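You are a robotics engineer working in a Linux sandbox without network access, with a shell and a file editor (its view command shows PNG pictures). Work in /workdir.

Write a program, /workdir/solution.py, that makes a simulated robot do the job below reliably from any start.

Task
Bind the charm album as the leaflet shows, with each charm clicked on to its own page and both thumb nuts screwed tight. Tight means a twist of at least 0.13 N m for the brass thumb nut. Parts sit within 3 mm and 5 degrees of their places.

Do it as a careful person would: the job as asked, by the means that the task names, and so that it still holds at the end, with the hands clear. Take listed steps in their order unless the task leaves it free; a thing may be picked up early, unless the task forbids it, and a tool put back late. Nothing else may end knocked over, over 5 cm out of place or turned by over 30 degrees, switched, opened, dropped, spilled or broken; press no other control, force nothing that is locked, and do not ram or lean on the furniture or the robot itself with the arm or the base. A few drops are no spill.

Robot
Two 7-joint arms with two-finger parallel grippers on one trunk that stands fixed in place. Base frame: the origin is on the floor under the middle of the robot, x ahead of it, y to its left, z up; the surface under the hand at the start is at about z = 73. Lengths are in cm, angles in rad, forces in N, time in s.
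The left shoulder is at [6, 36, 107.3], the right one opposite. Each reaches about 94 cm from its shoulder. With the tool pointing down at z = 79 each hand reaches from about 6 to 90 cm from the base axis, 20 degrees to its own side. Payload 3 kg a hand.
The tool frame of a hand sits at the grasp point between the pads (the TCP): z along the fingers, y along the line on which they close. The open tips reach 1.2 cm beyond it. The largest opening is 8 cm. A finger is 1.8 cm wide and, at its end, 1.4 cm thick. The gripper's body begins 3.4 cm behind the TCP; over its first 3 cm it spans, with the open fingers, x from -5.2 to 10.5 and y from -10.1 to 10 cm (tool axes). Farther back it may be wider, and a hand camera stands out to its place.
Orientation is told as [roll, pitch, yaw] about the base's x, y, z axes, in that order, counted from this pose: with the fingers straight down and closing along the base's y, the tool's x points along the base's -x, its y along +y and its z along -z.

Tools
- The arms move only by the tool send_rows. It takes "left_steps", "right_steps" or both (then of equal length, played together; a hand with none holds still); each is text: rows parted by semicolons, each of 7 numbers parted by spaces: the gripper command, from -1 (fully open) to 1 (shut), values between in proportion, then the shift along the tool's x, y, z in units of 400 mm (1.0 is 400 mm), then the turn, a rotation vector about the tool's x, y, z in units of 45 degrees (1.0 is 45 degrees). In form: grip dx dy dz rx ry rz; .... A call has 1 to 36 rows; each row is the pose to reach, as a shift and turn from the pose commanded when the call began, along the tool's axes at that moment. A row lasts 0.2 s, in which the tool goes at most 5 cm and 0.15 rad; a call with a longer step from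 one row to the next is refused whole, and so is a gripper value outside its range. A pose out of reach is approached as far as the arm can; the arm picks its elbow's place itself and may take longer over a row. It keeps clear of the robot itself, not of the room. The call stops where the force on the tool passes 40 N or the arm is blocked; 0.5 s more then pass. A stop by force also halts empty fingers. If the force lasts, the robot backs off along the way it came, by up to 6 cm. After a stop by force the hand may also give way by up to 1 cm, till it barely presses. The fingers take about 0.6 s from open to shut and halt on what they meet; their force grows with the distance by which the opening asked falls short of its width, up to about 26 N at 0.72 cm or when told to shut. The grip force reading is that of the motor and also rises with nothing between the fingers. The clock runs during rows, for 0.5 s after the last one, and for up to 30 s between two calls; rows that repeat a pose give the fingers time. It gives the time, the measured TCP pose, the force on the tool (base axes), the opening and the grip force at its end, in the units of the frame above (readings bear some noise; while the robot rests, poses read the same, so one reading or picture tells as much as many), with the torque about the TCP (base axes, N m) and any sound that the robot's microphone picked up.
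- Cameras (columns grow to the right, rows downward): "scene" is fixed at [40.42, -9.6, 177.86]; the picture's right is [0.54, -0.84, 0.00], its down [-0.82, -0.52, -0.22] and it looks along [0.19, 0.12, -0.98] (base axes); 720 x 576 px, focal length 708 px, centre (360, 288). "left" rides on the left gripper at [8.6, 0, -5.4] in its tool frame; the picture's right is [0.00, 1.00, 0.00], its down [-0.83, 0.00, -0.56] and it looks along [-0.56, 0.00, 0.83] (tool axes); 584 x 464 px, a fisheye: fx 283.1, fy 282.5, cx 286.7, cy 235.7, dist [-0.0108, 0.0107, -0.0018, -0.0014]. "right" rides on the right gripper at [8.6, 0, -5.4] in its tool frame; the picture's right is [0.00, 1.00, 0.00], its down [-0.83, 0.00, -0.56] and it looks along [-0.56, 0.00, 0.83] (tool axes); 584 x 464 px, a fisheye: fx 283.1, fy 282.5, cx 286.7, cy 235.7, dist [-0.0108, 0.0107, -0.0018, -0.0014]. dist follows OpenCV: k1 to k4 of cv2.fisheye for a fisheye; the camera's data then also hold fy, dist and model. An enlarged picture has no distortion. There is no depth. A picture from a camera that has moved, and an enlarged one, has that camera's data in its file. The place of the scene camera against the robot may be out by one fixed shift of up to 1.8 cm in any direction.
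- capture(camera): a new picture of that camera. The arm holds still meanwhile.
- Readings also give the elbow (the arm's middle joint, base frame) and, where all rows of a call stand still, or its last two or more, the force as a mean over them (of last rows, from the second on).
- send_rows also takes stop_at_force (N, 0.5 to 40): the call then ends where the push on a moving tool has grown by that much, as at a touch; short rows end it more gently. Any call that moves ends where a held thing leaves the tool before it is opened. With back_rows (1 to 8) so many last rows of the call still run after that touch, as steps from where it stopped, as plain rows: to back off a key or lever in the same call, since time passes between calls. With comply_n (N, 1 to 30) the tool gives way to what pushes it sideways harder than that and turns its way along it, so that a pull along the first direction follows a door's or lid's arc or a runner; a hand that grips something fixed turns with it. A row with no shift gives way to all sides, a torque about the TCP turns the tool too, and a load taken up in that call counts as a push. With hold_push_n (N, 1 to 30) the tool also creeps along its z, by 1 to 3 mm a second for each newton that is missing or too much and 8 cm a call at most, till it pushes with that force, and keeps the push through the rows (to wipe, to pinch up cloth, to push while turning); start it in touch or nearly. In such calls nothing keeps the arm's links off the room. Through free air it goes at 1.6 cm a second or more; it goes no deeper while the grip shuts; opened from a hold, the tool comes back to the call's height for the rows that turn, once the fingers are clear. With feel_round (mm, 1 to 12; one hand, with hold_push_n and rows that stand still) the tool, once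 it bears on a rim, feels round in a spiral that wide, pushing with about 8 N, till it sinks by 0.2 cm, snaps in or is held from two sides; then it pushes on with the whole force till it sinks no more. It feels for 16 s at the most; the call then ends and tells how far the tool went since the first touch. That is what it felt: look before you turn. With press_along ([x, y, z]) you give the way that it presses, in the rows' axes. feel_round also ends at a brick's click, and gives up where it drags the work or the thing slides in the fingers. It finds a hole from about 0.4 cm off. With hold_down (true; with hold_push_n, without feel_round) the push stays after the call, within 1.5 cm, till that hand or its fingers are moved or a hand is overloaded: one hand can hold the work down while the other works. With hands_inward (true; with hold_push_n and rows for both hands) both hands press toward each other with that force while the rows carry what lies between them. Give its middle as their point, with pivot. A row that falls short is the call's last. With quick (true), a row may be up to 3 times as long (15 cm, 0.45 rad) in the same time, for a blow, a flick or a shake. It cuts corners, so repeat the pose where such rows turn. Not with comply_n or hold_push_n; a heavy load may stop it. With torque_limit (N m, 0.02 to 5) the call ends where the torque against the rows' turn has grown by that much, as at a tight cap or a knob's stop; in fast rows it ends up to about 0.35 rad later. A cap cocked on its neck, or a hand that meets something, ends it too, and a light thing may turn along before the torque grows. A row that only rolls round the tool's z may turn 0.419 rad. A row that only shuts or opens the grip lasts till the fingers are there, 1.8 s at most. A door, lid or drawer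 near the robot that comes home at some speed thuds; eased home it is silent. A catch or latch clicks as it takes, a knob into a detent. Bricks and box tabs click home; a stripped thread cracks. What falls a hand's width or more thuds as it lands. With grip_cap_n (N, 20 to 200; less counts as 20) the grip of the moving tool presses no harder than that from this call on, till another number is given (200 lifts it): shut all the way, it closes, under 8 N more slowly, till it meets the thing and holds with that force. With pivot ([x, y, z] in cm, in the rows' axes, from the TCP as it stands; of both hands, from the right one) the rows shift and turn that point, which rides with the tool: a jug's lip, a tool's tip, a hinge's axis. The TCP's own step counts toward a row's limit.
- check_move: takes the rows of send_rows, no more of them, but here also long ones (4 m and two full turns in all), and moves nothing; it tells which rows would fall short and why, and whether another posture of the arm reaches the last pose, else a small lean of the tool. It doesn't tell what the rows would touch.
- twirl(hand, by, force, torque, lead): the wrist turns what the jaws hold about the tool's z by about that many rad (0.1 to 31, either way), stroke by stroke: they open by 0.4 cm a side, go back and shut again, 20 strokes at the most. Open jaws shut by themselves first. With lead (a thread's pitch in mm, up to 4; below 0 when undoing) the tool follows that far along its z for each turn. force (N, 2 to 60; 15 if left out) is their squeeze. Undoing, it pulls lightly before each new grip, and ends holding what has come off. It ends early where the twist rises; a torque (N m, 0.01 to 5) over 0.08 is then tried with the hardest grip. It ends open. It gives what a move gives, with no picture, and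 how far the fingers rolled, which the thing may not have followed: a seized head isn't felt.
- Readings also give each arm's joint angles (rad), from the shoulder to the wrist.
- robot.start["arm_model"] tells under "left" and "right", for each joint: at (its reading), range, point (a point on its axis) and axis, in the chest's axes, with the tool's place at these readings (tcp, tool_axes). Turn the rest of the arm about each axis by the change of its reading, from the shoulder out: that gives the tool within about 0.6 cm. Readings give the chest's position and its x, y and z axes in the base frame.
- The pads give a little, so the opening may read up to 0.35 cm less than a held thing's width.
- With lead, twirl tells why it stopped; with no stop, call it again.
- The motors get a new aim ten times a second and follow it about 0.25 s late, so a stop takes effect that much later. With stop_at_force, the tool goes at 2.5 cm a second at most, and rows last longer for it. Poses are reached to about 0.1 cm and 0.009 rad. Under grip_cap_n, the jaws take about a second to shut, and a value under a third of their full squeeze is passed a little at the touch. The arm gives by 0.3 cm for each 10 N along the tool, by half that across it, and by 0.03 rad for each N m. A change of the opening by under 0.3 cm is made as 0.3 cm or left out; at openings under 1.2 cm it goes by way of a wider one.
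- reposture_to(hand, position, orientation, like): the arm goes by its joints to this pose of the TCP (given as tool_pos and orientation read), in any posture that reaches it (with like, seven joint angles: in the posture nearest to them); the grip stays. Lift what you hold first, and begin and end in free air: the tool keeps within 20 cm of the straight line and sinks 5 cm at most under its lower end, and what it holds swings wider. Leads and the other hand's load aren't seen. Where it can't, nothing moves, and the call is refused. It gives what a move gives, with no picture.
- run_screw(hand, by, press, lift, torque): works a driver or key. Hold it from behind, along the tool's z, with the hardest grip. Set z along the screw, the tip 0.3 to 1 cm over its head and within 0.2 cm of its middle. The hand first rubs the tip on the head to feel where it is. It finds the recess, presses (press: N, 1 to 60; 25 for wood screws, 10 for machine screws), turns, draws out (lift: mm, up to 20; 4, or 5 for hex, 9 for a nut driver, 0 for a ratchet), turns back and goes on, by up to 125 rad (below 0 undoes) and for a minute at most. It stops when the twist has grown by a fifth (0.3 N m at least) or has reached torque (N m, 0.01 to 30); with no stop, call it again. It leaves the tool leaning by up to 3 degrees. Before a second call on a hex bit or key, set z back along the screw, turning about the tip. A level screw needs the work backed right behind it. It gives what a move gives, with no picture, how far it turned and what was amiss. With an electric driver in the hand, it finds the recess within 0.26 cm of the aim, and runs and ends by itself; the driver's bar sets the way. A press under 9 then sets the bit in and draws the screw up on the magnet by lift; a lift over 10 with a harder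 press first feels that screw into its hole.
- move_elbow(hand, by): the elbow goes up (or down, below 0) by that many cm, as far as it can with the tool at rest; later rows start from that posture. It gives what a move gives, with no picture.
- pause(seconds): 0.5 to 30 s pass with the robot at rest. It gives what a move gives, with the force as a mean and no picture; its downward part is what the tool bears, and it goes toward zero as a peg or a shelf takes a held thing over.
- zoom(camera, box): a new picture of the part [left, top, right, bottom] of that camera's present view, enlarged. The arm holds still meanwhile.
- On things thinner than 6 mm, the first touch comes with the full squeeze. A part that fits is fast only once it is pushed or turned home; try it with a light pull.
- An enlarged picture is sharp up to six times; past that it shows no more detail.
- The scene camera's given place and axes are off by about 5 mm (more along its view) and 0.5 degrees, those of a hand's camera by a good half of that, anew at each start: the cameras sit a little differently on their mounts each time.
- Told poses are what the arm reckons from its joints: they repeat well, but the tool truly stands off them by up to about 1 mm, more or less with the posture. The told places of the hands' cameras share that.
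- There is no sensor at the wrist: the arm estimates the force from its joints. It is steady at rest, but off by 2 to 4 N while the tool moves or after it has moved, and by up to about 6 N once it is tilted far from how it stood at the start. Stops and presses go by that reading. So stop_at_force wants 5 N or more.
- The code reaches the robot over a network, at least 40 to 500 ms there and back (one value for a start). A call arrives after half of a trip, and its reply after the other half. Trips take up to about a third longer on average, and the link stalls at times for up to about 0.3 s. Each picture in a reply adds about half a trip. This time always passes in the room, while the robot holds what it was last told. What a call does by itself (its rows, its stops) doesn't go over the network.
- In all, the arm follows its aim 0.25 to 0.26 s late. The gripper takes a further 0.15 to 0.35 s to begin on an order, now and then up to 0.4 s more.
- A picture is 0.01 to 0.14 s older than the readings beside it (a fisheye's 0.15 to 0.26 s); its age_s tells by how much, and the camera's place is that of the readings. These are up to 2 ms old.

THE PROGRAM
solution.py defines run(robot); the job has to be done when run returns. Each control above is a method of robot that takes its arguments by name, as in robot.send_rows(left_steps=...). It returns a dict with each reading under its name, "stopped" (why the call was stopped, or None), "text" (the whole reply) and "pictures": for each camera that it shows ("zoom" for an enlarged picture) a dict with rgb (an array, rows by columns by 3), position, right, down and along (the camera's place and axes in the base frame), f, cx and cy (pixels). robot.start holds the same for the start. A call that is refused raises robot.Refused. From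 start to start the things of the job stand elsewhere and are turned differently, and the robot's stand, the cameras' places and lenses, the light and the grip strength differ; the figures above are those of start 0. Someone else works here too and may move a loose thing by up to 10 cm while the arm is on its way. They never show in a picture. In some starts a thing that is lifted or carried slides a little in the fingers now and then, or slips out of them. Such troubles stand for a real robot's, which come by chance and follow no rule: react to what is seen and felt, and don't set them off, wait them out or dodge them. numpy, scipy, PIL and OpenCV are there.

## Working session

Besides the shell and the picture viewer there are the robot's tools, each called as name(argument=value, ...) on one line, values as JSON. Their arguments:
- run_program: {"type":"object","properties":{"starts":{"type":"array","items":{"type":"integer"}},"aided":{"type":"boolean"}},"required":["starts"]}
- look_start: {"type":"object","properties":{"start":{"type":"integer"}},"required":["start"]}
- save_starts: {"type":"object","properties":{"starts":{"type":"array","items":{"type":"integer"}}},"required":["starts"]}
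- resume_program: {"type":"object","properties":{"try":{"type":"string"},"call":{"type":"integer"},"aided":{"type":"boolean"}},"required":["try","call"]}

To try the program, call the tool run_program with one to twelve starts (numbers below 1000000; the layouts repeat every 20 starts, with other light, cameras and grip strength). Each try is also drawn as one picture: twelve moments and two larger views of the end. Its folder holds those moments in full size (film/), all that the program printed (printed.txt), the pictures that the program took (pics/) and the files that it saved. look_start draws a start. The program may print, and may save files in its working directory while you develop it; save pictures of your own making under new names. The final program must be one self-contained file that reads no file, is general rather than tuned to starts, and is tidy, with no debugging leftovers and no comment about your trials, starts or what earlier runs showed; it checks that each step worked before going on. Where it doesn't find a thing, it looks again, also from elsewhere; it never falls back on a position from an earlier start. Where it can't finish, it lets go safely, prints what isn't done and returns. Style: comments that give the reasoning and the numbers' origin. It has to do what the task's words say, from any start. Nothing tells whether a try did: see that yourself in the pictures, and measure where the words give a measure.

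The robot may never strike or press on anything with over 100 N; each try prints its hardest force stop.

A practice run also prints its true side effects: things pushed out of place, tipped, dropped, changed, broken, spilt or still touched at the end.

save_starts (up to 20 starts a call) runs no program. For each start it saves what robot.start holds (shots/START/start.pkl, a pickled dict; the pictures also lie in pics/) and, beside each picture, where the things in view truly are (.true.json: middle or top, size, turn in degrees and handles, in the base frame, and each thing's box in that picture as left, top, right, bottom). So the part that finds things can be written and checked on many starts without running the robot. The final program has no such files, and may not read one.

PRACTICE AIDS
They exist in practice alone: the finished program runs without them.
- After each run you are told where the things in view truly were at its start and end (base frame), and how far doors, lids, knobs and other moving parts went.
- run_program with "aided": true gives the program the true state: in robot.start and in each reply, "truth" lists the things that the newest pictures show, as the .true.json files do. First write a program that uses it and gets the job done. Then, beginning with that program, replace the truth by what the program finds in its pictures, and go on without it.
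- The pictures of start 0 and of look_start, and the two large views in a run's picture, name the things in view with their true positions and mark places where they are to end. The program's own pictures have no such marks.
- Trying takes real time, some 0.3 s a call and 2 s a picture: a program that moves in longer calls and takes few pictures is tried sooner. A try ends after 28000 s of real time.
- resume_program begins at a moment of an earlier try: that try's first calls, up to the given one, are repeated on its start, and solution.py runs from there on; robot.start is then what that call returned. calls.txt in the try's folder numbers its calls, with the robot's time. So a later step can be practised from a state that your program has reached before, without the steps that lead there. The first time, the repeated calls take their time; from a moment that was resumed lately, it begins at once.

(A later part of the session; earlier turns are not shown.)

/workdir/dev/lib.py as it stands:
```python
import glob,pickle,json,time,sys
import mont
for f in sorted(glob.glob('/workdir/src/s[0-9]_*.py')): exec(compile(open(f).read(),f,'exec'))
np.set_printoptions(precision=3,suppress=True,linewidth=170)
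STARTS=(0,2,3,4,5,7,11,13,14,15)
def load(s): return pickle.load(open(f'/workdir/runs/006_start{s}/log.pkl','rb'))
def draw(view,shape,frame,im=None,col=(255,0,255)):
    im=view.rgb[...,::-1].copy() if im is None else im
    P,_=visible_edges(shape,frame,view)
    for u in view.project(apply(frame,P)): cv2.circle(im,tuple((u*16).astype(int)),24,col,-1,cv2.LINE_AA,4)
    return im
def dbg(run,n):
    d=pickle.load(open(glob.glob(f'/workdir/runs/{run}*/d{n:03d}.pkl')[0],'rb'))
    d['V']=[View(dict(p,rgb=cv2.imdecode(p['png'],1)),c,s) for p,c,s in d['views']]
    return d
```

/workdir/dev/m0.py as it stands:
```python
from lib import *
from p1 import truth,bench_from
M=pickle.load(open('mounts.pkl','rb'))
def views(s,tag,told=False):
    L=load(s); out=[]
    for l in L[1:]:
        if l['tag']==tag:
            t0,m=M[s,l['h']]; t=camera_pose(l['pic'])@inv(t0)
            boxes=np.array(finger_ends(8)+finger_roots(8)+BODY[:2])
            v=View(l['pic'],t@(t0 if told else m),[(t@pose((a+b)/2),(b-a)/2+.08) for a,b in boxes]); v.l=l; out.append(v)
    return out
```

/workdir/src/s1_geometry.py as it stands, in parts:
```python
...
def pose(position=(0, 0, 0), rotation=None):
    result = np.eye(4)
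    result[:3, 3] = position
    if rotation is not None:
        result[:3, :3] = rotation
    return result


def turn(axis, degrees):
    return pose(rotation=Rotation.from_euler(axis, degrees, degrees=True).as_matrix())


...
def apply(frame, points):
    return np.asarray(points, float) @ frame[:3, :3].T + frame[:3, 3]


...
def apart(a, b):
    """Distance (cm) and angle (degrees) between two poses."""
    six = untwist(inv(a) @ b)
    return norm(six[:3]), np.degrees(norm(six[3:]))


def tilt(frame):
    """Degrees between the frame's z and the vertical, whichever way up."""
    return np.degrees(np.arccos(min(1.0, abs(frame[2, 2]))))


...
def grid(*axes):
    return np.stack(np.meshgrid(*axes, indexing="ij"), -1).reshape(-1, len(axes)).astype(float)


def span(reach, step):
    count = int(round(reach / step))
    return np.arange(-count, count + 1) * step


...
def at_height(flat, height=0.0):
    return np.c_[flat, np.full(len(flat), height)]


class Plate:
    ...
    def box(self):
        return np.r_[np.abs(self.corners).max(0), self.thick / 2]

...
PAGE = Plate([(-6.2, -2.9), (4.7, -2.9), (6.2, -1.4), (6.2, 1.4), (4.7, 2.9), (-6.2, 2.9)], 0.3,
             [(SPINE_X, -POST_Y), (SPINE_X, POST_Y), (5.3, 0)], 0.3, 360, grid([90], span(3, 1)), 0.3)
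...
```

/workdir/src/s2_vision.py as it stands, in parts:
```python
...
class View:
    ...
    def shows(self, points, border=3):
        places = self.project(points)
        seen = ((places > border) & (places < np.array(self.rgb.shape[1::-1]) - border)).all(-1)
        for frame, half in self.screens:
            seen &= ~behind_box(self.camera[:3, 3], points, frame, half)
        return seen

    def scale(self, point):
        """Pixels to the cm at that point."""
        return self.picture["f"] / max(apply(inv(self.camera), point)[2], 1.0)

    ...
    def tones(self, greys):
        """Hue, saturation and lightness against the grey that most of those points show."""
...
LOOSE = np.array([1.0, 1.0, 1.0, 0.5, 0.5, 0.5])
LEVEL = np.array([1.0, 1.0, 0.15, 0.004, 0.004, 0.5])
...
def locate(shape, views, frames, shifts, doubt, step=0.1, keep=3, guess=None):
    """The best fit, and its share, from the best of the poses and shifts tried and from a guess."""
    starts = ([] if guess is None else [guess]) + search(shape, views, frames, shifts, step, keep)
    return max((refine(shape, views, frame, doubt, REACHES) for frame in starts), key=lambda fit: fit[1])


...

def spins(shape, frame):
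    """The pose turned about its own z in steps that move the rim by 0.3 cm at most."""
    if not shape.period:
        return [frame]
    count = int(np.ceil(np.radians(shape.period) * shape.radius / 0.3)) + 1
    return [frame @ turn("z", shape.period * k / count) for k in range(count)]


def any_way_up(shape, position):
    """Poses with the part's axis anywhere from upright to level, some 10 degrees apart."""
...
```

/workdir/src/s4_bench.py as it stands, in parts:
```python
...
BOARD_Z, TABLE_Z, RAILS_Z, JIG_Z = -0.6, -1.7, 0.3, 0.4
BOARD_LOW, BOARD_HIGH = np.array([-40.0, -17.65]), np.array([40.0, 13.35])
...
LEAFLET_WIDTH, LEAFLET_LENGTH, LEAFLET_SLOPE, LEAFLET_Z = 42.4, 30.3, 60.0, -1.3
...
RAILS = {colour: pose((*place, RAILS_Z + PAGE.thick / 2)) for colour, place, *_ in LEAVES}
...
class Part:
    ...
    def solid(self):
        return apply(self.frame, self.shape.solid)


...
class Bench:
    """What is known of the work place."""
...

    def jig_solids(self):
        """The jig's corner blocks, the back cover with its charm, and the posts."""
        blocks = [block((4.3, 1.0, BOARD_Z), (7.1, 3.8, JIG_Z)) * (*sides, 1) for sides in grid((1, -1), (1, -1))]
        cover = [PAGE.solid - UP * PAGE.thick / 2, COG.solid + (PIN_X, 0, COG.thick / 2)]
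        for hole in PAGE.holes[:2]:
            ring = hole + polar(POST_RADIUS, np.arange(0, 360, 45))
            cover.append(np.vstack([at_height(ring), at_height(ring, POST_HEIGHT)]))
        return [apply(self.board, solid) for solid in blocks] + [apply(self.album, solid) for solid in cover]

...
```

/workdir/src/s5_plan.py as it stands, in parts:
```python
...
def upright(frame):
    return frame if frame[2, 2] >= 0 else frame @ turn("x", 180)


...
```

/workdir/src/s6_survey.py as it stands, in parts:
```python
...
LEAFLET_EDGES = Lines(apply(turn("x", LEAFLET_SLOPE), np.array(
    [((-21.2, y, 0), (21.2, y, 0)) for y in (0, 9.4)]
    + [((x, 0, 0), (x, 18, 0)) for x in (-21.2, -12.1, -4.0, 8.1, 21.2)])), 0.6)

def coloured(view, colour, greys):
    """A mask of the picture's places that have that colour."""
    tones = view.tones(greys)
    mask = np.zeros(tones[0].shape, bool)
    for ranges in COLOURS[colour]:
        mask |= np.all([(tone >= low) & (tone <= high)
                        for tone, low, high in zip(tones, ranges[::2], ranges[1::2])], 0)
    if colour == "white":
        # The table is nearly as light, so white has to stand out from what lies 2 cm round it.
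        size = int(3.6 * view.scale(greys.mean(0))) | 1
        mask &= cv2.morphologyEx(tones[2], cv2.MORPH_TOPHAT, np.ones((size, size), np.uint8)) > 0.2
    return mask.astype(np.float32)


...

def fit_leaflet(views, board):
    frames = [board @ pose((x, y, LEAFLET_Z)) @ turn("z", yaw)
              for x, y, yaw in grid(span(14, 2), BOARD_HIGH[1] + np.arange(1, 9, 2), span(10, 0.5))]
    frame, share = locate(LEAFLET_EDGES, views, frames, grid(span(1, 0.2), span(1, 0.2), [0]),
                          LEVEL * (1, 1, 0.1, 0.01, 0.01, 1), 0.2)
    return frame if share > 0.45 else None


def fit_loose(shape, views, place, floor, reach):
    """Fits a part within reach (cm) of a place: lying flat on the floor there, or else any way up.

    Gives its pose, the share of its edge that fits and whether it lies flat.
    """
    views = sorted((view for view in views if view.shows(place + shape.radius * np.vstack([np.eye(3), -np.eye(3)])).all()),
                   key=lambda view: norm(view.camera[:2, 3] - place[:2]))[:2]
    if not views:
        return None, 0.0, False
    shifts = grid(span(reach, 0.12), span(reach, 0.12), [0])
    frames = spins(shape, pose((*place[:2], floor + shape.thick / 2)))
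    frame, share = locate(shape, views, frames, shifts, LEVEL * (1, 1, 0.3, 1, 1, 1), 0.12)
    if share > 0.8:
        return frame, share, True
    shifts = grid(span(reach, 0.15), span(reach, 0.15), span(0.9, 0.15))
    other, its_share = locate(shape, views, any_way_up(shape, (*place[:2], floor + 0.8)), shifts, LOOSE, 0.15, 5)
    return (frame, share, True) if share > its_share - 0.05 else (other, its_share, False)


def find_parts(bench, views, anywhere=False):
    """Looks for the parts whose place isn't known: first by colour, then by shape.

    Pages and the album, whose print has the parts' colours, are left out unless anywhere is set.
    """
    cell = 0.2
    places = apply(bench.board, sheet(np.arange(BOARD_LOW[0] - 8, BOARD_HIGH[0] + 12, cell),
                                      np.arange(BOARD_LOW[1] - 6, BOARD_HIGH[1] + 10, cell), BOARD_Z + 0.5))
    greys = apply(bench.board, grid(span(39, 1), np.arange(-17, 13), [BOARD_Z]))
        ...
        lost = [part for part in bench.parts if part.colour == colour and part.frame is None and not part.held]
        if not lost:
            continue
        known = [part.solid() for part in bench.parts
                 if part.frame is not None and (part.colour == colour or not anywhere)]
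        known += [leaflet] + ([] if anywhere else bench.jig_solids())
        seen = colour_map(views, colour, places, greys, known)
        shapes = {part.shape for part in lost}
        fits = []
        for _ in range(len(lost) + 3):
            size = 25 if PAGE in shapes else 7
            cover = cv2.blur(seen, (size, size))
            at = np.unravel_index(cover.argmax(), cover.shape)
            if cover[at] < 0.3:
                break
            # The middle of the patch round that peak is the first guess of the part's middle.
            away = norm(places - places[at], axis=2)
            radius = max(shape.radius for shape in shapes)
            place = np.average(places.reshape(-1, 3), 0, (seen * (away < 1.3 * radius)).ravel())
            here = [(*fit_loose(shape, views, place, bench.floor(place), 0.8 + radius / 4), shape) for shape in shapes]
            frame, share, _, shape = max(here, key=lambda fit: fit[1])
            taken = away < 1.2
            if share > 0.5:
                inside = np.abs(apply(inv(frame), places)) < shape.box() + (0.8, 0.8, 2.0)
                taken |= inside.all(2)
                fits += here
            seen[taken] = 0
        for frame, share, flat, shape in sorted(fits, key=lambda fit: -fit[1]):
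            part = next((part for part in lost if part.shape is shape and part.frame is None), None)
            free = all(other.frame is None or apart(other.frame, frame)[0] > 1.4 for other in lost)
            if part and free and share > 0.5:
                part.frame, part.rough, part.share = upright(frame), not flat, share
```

View /workdir/v/a.png

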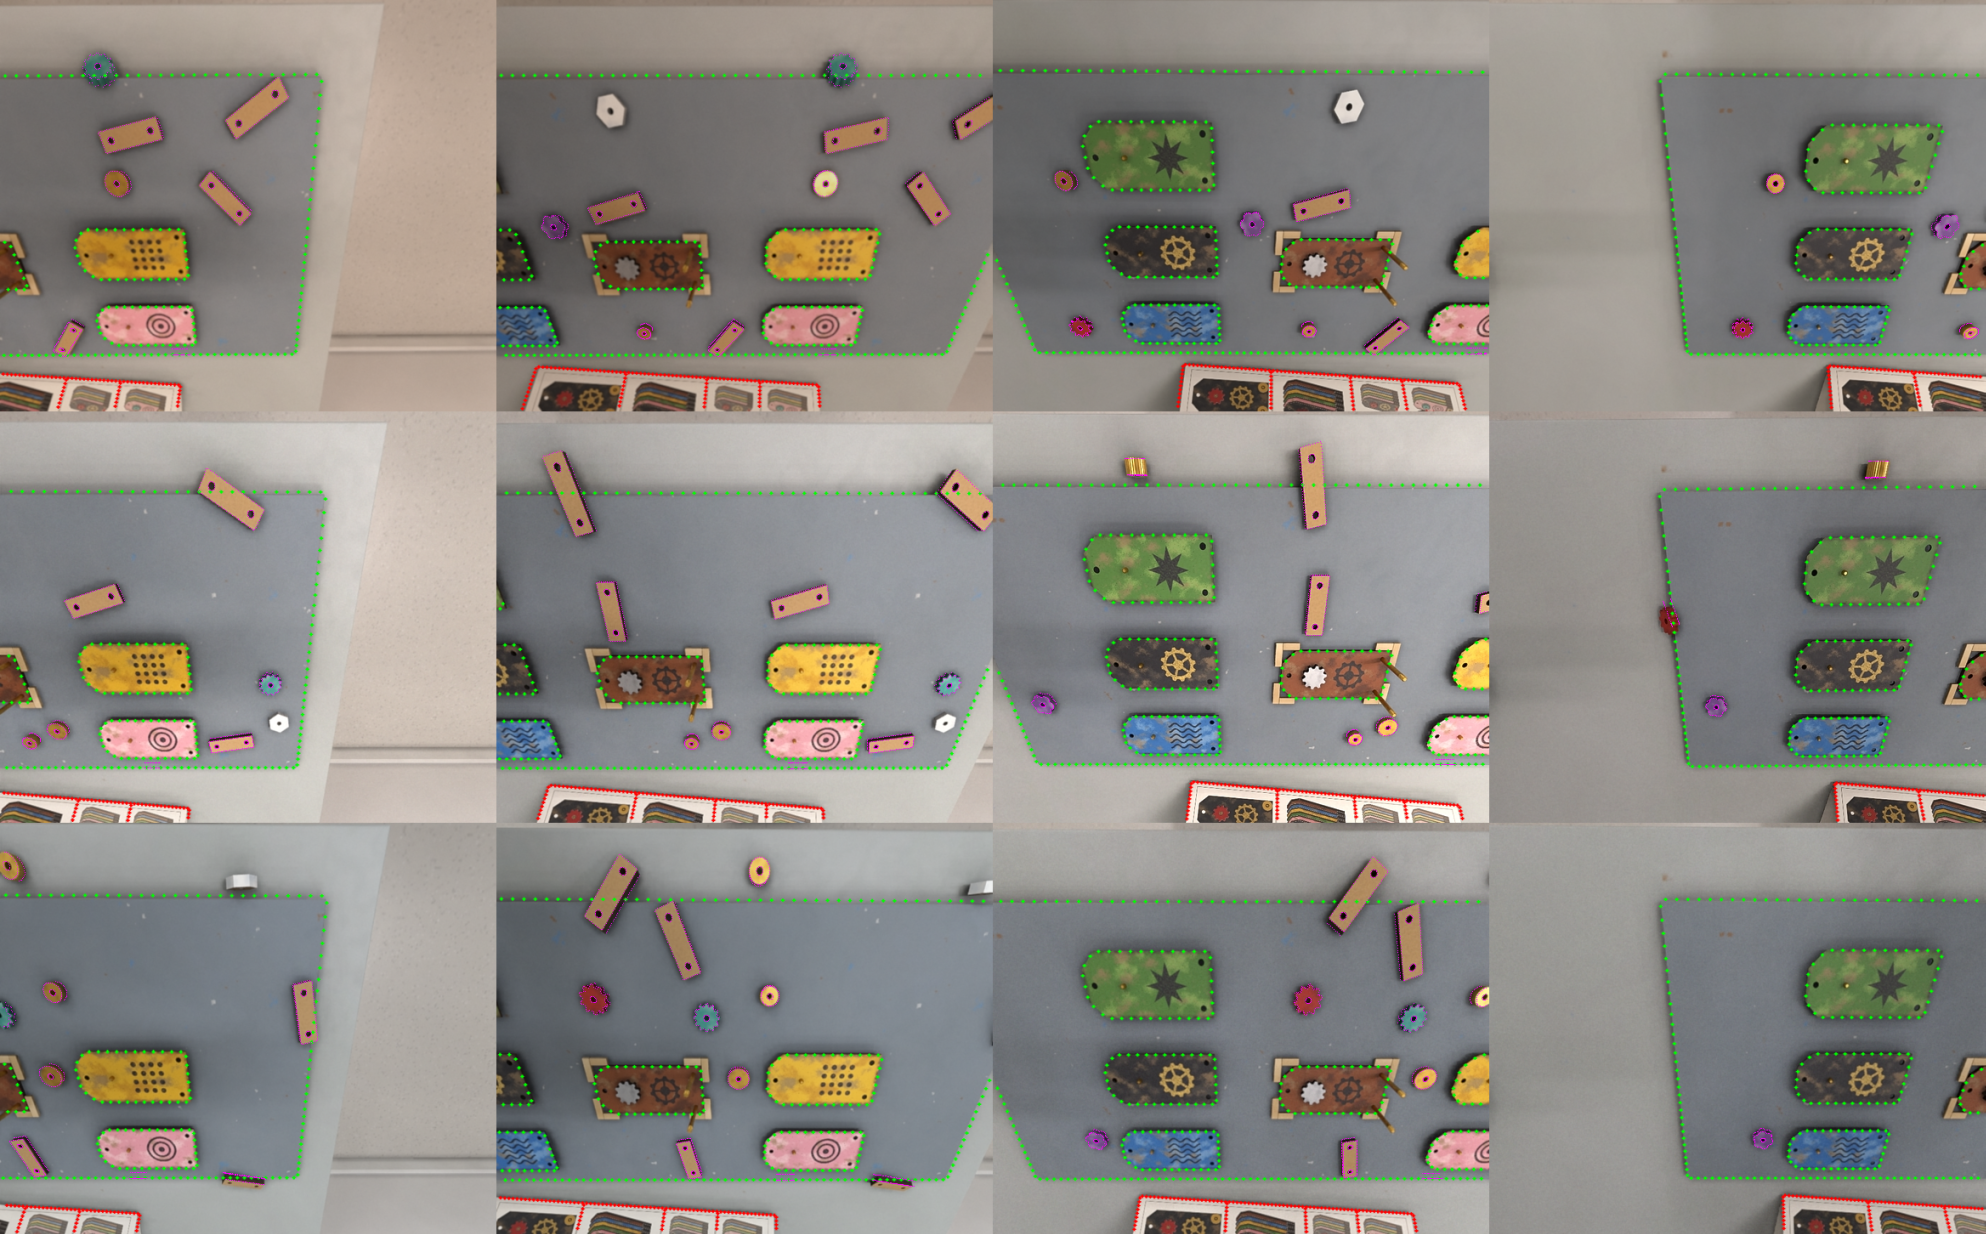

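```bash
cd /workdir && python3 - <<'E'
p='src/s6_survey.py'; s=open(p).read()
old=s[s.index('        # The table is nearly as light'):s.index('    return mask.astype')]
new='''        # The table is nearly as light, so white has to stand out from any longer patch or band through it.
        size = int(5 * view.scale(greys.mean(0))) | 1
        ground = np.max([cv2.morphologyEx(tones[2], cv2.MORPH_OPEN, line.astype(np.uint8)) for line in
                         (np.ones((1, size)), np.ones((size, 1)), np.eye(size), np.eye(size)[::-1])], 0)
        mask &= tones[2] - ground > 0.15
'''
s=s.replace(old,new)
old=s[s.index('def fit_leaflet'):s.index('def find_parts')]
new='''def fit_leaflet(views, board):
    frames = [board @ pose((x, y, LEAFLET_Z)) @ turn("z", yaw)
              for x, y, yaw in grid(span(12, 4), BOARD_HIGH[1] + np.array([2, 6]), span(10, 1))]
    frame, share = locate(LEAFLET_EDGES, views, frames, grid(span(2, 0.25), span(2, 0.25), [0]),
                          LEVEL * (1, 1, 0.1, 0.01, 0.01, 1), 0.25)
    return frame if share > 0.45 else None


def fit_loose(bench, shape, views, place, reach):
    """Fits a part within reach (cm) of a place: lying flat on the board or the table, or else any way up.

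    Gives its pose, the share of its edge that fits, and whether it is the flat fit.
    """
    around = place + shape.radius * np.vstack([np.eye(3), -np.eye(3)])
    views = sorted((view for view in views if view.shows(around).mean() > 0.6),
                   key=lambda view: norm(view.camera[:2, 3] - place[:2]))[:2]
    if not views:
        return None, 0.0, False
    floor = bench.floor(place)
    frames = spins(shape, pose((*place[:2], floor + shape.thick / 2)))
    frame, share = locate(shape, views, frames, grid(span(reach, 0.12), span(reach, 0.12), [0]), LEVEL, 0.12)
    if share > 0.7 and bench.bears(shape, frame):
        return frame, share, True
    shifts = grid(span(reach, 0.15), span(reach, 0.15), span(0.9, 0.15))
    frames = any_way_up(shape, (*place[:2], bench.board[2, 3] + BOARD_Z + 0.2))
    return *locate(shape, views, frames, shifts, LOOSE, 0.15, 5), False


'''
s=s.replace(old,new)
old=s[s.index('        fits = []\n'):]
new='''        radius = max(shape.radius for shape in shapes)
        fits = []
        for _ in range(len(lost) + 3):
            size = 25 if PAGE in shapes else 7
            cover = cv2.blur(seen, (size, size))
            at = np.unravel_index(cover.argmax(), cover.shape)
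            if cover[at] < 0.25 or sum(fit[1] > 0.85 for fit in fits) >= len(lost):
                break
            # The middle of the patch round that peak is the first guess of the part's middle.
            away = norm(places - places[at], axis=2)
            place = np.average(places.reshape(-1, 3), 0, (seen * (away < 1.3 * radius)).ravel())
            frame, share, flat, shape = max(((*fit_loose(bench, shape, views, place, 0.8 + radius / 4), shape)
                                             for shape in shapes), key=lambda fit: fit[1] + 0.1 * fit[2])
            taken = away < 1.2
            if share > 0.5:
                taken |= (np.abs(apply(inv(frame), places)) < shape.box() + (0.8, 0.8, 2.0)).all(2)
                fits.append((frame, share, flat, shape))
            seen[taken] = 0
        for frame, share, flat, shape in sorted(fits, key=lambda fit: -fit[1] - 0.1 * fit[2]):
            part = next((part for part in lost if part.shape is shape and part.frame is None), None)
            if part and all(other.frame is None or apart(other.frame, frame)[0] > 1.4 for other in lost):
                part.frame, part.rough, part.share = upright(frame), not flat, share
'''
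s=s.replace(old,new); open(p,'w').write(s)
p='src/s4_bench.py'; s=open(p).read()
s=s.replace('''    def jig_solids(self):''','''    def bears(self, shape, frame):
        """Whether a part can lie like that: flat, with its middle borne and no corner inside the board."""
        under = frame[2, 3] - shape.thick / 2
        floors = [self.floor(corner) for corner in apply(frame, at_height(0.85 * shape.corners))]
        return tilt(frame) < 4 and abs(under - self.floor(frame[:3, 3])) < 0.4 and under > max(floors) - 0.4

    def jig_solids(self):''')
open(p,'w').write(s)
E
cd dev; python3 f1.py
```

```text
0 board [ 0.   -0.25  0.  ] [-0.059 -0.077  0.084 -0.091] leaf [-1.657 17.807 -4.972] [0.1 0.8 1.  4.4]
    str 1.00 e0.13 | str 0.96 e0.08 | str 0.94 e0.10 | str 0.86 e0.09 | str 0.86 e0.17 | rin 0.81 e0.14 | flo 0.90 e0.11 | hex 0.78 e0.08 | sun 0.90 e0.14 t40/41R | cog 0.89 e0.21 | nut 0.97 e32.56 | nut 0.92 e0.15
2 board [0.   0.25 0.  ] [ 0.077  0.032 -0.058  0.265] leaf [-5.304 15.932  2.086] [0.1 0.7 0.9 4.2]
    str 1.00 e0.17 | str 1.00 e0.24 | str 0.99 e0.17 | str 0.91 e0.25 | str 0.81 e0.08 | rin 0.97 e1.25 t79/90R | flo 0.84 e0.25 t89/90R | hex 1.00 e0.14 | sun 0.98 e0.23 | cog 0.90 e0.16 | nut 1.00 e19.64 | nut 0.94 e0.11
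3 board [0.   0.25 0.  ] [-0.02   0.    -0.059  0.056] leaf [-9.113 17.678  6.343] [0.1 0.7 0.9 5.9]
    str 1.00 e0.14 | str 0.99 e0.17 | str 0.98 e0.21 | str 1.00 e0.31 t20/22R | str 0.89 e0.10 | rin 0.94 e0.20 | flo 0.99 e0.10 | hex 0.89 e0.12 | sun 0.93 e0.08 | cog 0.91 e0.06 | nut 1.00 e31.89 | nut 1.00 e0.13
4 board [ 0.   -0.25  0.  ] [-0.052 -0.033  0.05   0.038] leaf [-2.638 19.493 -6.51 ] [0.1 0.7 0.9 4.1]
    str 1.00 e0.14 | str 0.98 e0.10 | str 0.90 e0.04 | str 0.89 e0.07 | str 0.88 e0.07 | rin 0.97 e0.09 | flo 0.98 e0.11 | hex 0.92 e0.17 | sun 0.96 e0.13 | cog 0.69 e1.44 t77/48R | nut 0.99 e36.78 t0/90 | nut 0.93 e0.16 t84/90R
5 board [-0.5   0.25  0.  ] [-0.074  0.042 -0.172 -0.05 ] leaf [ 2.351 17.674 -5.679] [0.1 0.7 0.9 4.5]
    str 1.00 e0.16 | str 1.00 e0.13 | str 0.92 e0.18 | str 0.90 e0.18 t0/180 | str 0.76 e0.20 | rin 0.80 e0.20 | flo 0.98 e0.19 | hex 0.69 e0.14 t3/0R | sun 0.95 e0.18 | cog 0.90 e0.18 | nut 1.00 e37.57 | nut 0.93 e0.18
7 board [-0.5   0.25  0.  ] [-0.12   0.065 -0.106  0.103] leaf [10.609 18.278  1.49 ] [ 0.1  0.8  0.9 14.5]
    str 1.00 e0.12 | str 0.99 e0.08 | str 0.99 e0.15 | str 0.95 e0.17 | str 0.77 e0.14 t37/39R | rin 0.83 e0.13 | flo 0.97 e0.15 | hex 0.74 e0.14 | sun 0.91 e0.22 | cog 0.97 e0.08 | nut 0.97 e0.09 | nut 0.93 e11.34
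11 board [ 0.   -0.25  0.  ] [-0.034 -0.085  0.133  0.073] leaf [-2.731 18.606 -1.578] [0.1 0.7 0.9 4.1]
    str 1.00 e0.10 | str 0.99 e0.16 | str 0.97 e0.10 | str 0.94 e0.14 | str 0.93 e0.08 | rin 0.92 e0.14 | flo 1.00 e0.13 | hex 0.86 e0.08 | sun 0.94 e0.15 t47/47R | cog 0.95 e0.19 | nut 0.92 e0.12 | nut 0.71 e31.88
13 board [ 0.   -0.25  0.  ] [-0.087 -0.033  0.07   0.116] leaf [ 4.974 19.631 -5.014] [ 0.1  0.7  0.9 12.6]
    str 0.93 e0.12 | str 0.89 e0.06 | str 0.89 e0.14 | str 0.99 e0.13 t19/20R | str 0.87 e0.83 t57/29R | rin 0.96 e0.09 | flo 0.95 e0.08 | hex 0.95 e0.85 t83/90R | sun 0.92 e0.07 | cog 0.95 e0.10 | nut 0.98 e9.72 t0/180 | nut 0.92 e0.05 t0/180
14 board [0.   0.25 0.  ] [-0.078 -0.021  0.121  0.085] leaf [ 1.164 18.955 -1.027] [ 0.1  0.7  0.6 19.7]
    str 1.00 e0.08 | str 0.98 e0.08 | str 0.89 e0.87 t22/20R | str 0.86 e0.09 t23/24R | str 0.84 e0.23 t27/27R | rin 0.97 e0.12 | flo 0.97 e0.10 | hex 0.79 e0.03 | sun 0.91 e0.13 | cog 0.93 e0.12 | nut 0.99 e0.13 | nut 0.97 e21.54
15 board [-0.5   0.25  0.  ] [-0.06  -0.024  0.207  0.032] leaf [-3.365 17.11  -2.846] [ 0.1  0.7  0.6 22.9]
    str 0.99 e0.20 | str 0.89 e0.10 | str 0.94 e0.19 t19/19R | str 0.91 e0.14 t15/16R | str 0.84 e16.63 t61/0R | rin 0.81 e0.11 | flo 0.95 e0.10 | hex 0.78 e0.14 | sun 0.65 e0.52 t47/30R | cog 0.95 e0.16 | nut 0.97 e21.94 | nut 0.73 e0.14
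```

```bash
cd /workdir && python3 - <<'E'
p='src/s6_survey.py'; s=open(p).read()
s=s.replace('for y in (0, 9.4)]','for y in (0, 0.7, 9.4)]').replace('(-21.2, -12.1, -4.0, 8.1, 21.2)','(-21.2, -20.2, -12.1, -4.0, 8.1, 20.3, 21.2)')
s=s.replace('''    shifts = grid(span(reach, 0.15), span(reach, 0.15), span(0.9, 0.15))
    frames = any_way_up(shape, (*place[:2], bench.board[2, 3] + BOARD_Z + 0.2))
    return *locate(shape, views, frames, shifts, LOOSE, 0.15, 5), False''','''    shifts = grid(span(reach, 0.2), span(reach, 0.2), span(0.9, 0.3))
    frames = any_way_up(shape, (*place[:2], bench.board[2, 3] + BOARD_Z + 0.2), 0.5)
    return *locate(shape, views, frames, shifts, LOOSE, 0.2, 6), False''')
s=s.replace("LEVEL * (1, 1, 0.1, 0.01, 0.01, 1), 0.25)","LEVEL * (1, 1, 0.1, 0.01, 0.01, 1), 0.25, 5)")
open(p,'w').write(s)
p='src/s2_vision.py'; s=open(p).read()
old=s[s.index('def spins'):]
new='''def spins(shape, frame, step=0.3):
    """The pose turned about its own z in steps that move the rim by step cm at most."""
    if not shape.period:
        return [frame]
    count = int(np.ceil(np.radians(shape.period) * shape.radius / step)) + 1
    return [frame @ turn("z", shape.period * k / count) for k in range(count)]


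def any_way_up(shape, position, step):
    """Poses with the part's axis anywhere from upright to level, some 10 degrees apart, and spun about it."""
    spun = np.array(spins(shape, np.eye(4), step))
    frames = []
    for lean in range(0, 91, 10):
        count = max(1, round(36 * np.sin(np.radians(lean))))
        frames += [pose(position) @ turn("z", way) @ turn("y", lean) @ spun for way in np.arange(count) * 360 / count]
    frames = np.concatenate(frames)
    # Nothing here is high enough to prop a part's end more than 2 cm over its middle.
    return frames[np.abs(frames[:, 2, :3] @ shape.solid.T).max(1) < 2.3]
'''
s=s.replace(old,new); open(p,'w').write(s)
E
cd dev; python3 f1.py 4 7 11 13 14 15; cd ../v;  python3 -c "
import cv2,numpy as np
M=np.vstack([cv2.imread(f'f{s}.png')[100:] for s in (15,)]); cv2.imwrite('a.png',cv2.resize(M,None,fx=.85,fy=.85,interpolation=cv2.INTER_AREA))"
```

```text
4 board [ 0.   -0.25  0.  ] [-0.052 -0.033  0.05   0.038] leaf [-2.612 19.488 -6.443] [0.1 0.7 1.2 4.1]
    str 1.00 e0.14 | str 0.98 e0.10 | str 0.90 e0.04 | str 0.89 e0.07 | str 0.88 e0.07 | rin 0.97 e0.09 | flo 0.98 e0.11 | hex 0.92 e0.17 | sun 0.96 e0.13 | cog 0.63 e1.73 t78/48R | nut 0.99 e36.78 t0/90 | nut 0.96 e0.20 t84/90R
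7 board [-0.5   0.25  0.  ] [-0.12   0.065 -0.106  0.103] leaf [10.415 17.671  1.435] [0.1 0.7 1.1 7.4]
    str 1.00 e0.12 | str 0.99 e0.08 | str 0.99 e0.15 | str 0.95 e0.17 | str 0.79 e0.58 t38/39R | rin 0.83 e0.13 | flo 0.97 e0.15 | hex 0.74 e0.14 | sun 0.91 e0.22 | cog 0.97 e0.08 | nut 0.97 e0.09 | nut 0.93 e11.34
11 board [ 0.   -0.25  0.  ] [-0.034 -0.085  0.133  0.073] leaf [-2.59  17.858 -1.581] [0.1 0.7 1.2 4.3]
    str 1.00 e0.10 | str 0.99 e0.16 | str 0.97 e0.10 | str 0.94 e0.14 | str 0.93 e0.08 | rin 0.92 e0.14 | flo 1.00 e0.13 | hex 0.86 e0.08 | sun 0.93 e0.14 t47/47R | cog 0.95 e0.19 | nut 0.92 e0.12 | nut 0.71 e31.88
13 board [ 0.   -0.25  0.  ] [-0.087 -0.033  0.07   0.116] leaf [ 4.918 18.964 -4.894] [0.1 0.7 1.2 6.6]
    str 0.93 e0.12 | str 0.89 e0.06 | str 0.89 e0.14 | str 0.99 e0.13 t19/20R | str 0.87 e0.87 t57/29R | rin 0.96 e0.09 | flo 0.95 e0.08 | hex 1.00 e0.67 t84/90R | sun 0.92 e0.07 | cog 0.95 e0.10 | nut 0.98 e9.72 t0/180 | nut 0.92 e0.05 t0/180
14 board [0.   0.25 0.  ] [-0.078 -0.021  0.121  0.085] leaf [ 1.183 18.981 -1.079] [0.1 0.7 0.9 7.3]
    str 1.00 e0.08 | str 0.98 e0.08 | str 0.90 e0.67 t21/20R | str 0.90 e0.07 t26/27R | str 0.86 e0.09 t23/24R | rin 0.97 e0.12 | flo 0.97 e0.10 | hex 0.79 e0.03 | sun 0.91 e0.13 | cog 0.93 e0.12 | nut 0.99 e0.13 | nut 0.97 e21.54
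15 board [-0.5   0.25  0.  ] [-0.06  -0.024  0.207  0.032] leaf [-3.372 17.077 -2.689] [ 0.1  0.8  0.9 11.1]
    str 0.99 e0.20 | str 0.89 e0.10 | str 0.94 e0.22 t20/19R | str 0.93 e0.14 t15/16R | str 0.83 e16.64 t61/0R | rin 0.81 e0.11 | flo 0.95 e0.10 | hex 0.78 e0.14 | sun 0.79 e0.48 t36/30R | cog 0.95 e0.16 | nut 0.97 e21.94 | nut 0.73 e0.14
```

View /workdir/v/a.png

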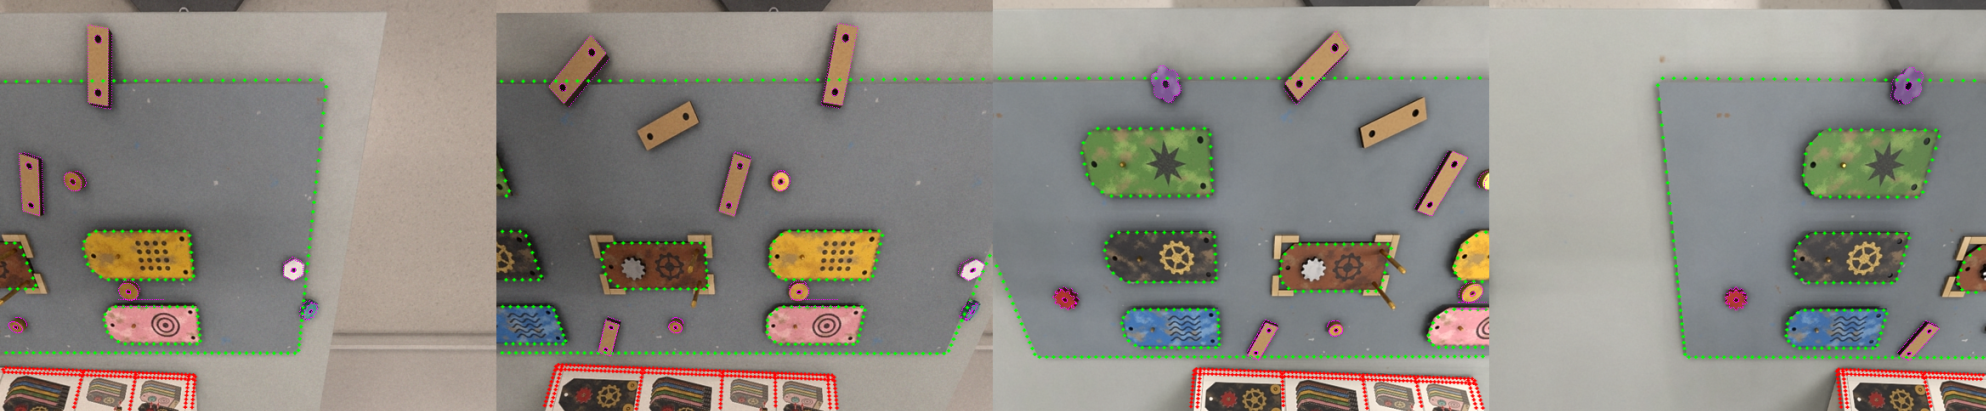

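```bash
cd /workdir/dev && cat > f2.py <<'E'
from m0 import *
import m0,lib
s=int(sys.argv[1]); f=pickle.load(open(f'found{s}.pkl','rb')); b=Bench(); B=f[-1]; b.board=B; b.album=B.copy(); b.leaflet=f[-2]
for p in b.pages: p.frame=B@RAILS[p.colour]
old=lib.fit_loose
def fl(bench,shape,views,place,reach):
    r=old(bench,shape,views,place,reach); print(round(shape.radius,1),apply(inv(B),place)[:2].round(1),None if r[0] is None else (apply(inv(B),r[0][:3,3]).round(2),round(tilt(r[0]))),round(r[1],2),r[2]); return r
lib.fit_loose=fl
find_parts(b,views(s,'tile'))
E
python3 f2.py 15
```

```text
3.0 [-19.4 -19.1] (array([-19.35, -18.52,  -0.84]), 16) 0.93 False
3.0 [-9.8 -9. ] (array([-9.74, -8.96, -0.44]), 0) 0.89 True
3.0 [ -3.4 -14.2] (array([ -3.42, -14.15,  -0.36]), 0) 0.71 True
3.0 [  4.2 -18.4] (array([  4.27, -18.28,  -0.89]), 20) 0.94 False
3.0 [ 8.  10.4] (array([ 8.03, 10.32, -0.24]), 0) 0.99 True
3.0 [-1.4  8.8] (array([-1.43,  7.93,  0.31]), 41) 0.53 False
3.0 [-17.7   3.7] (array([-19.46,   4.59,   0.61]), 62) 0.83 False
0.9 [-1.6  8.4] (array([-1.54,  8.3 , -0.07]), 0) 0.97 True
1.2 [-1.6  8.4] (array([-1.43,  8.44, -0.24]), 18) 0.64 False
0.9 [-17.6   3. ] (array([-17.62,   2.39,  -0.44]), 67) 0.83 False
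1.2 [-17.6   3. ] (array([-17.67,   3.28,  -0.32]), 0) 0.81 True
0.9 [-14.5  -9.4] (array([-14.63,  -9.39,  -0.14]), 0) 0.73 True
1.2 [-14.5  -9.4] (array([-14.4 ,  -9.21,  -1.12]), 36) 0.58 False
1.3 [ 17.6 -17.1] (array([ 17.6 , -17.18,  -0.32]), 0) 0.95 True
1.4 [-38.4   0.5] (array([-38.23,   0.41,  -0.33]), 0) 0.78 True
1.4 [-40.1   3.2] (array([-39.21,   4.45,   0.48]), 76) 0.61 False
1.4 [-40.6   6. ] (array([-40.89,   6.68,  -1.33]), 37) 0.79 False
1.4 [32.8  3.9] (array([32.83,  4.  , -0.32]), 0) 0.95 True
```

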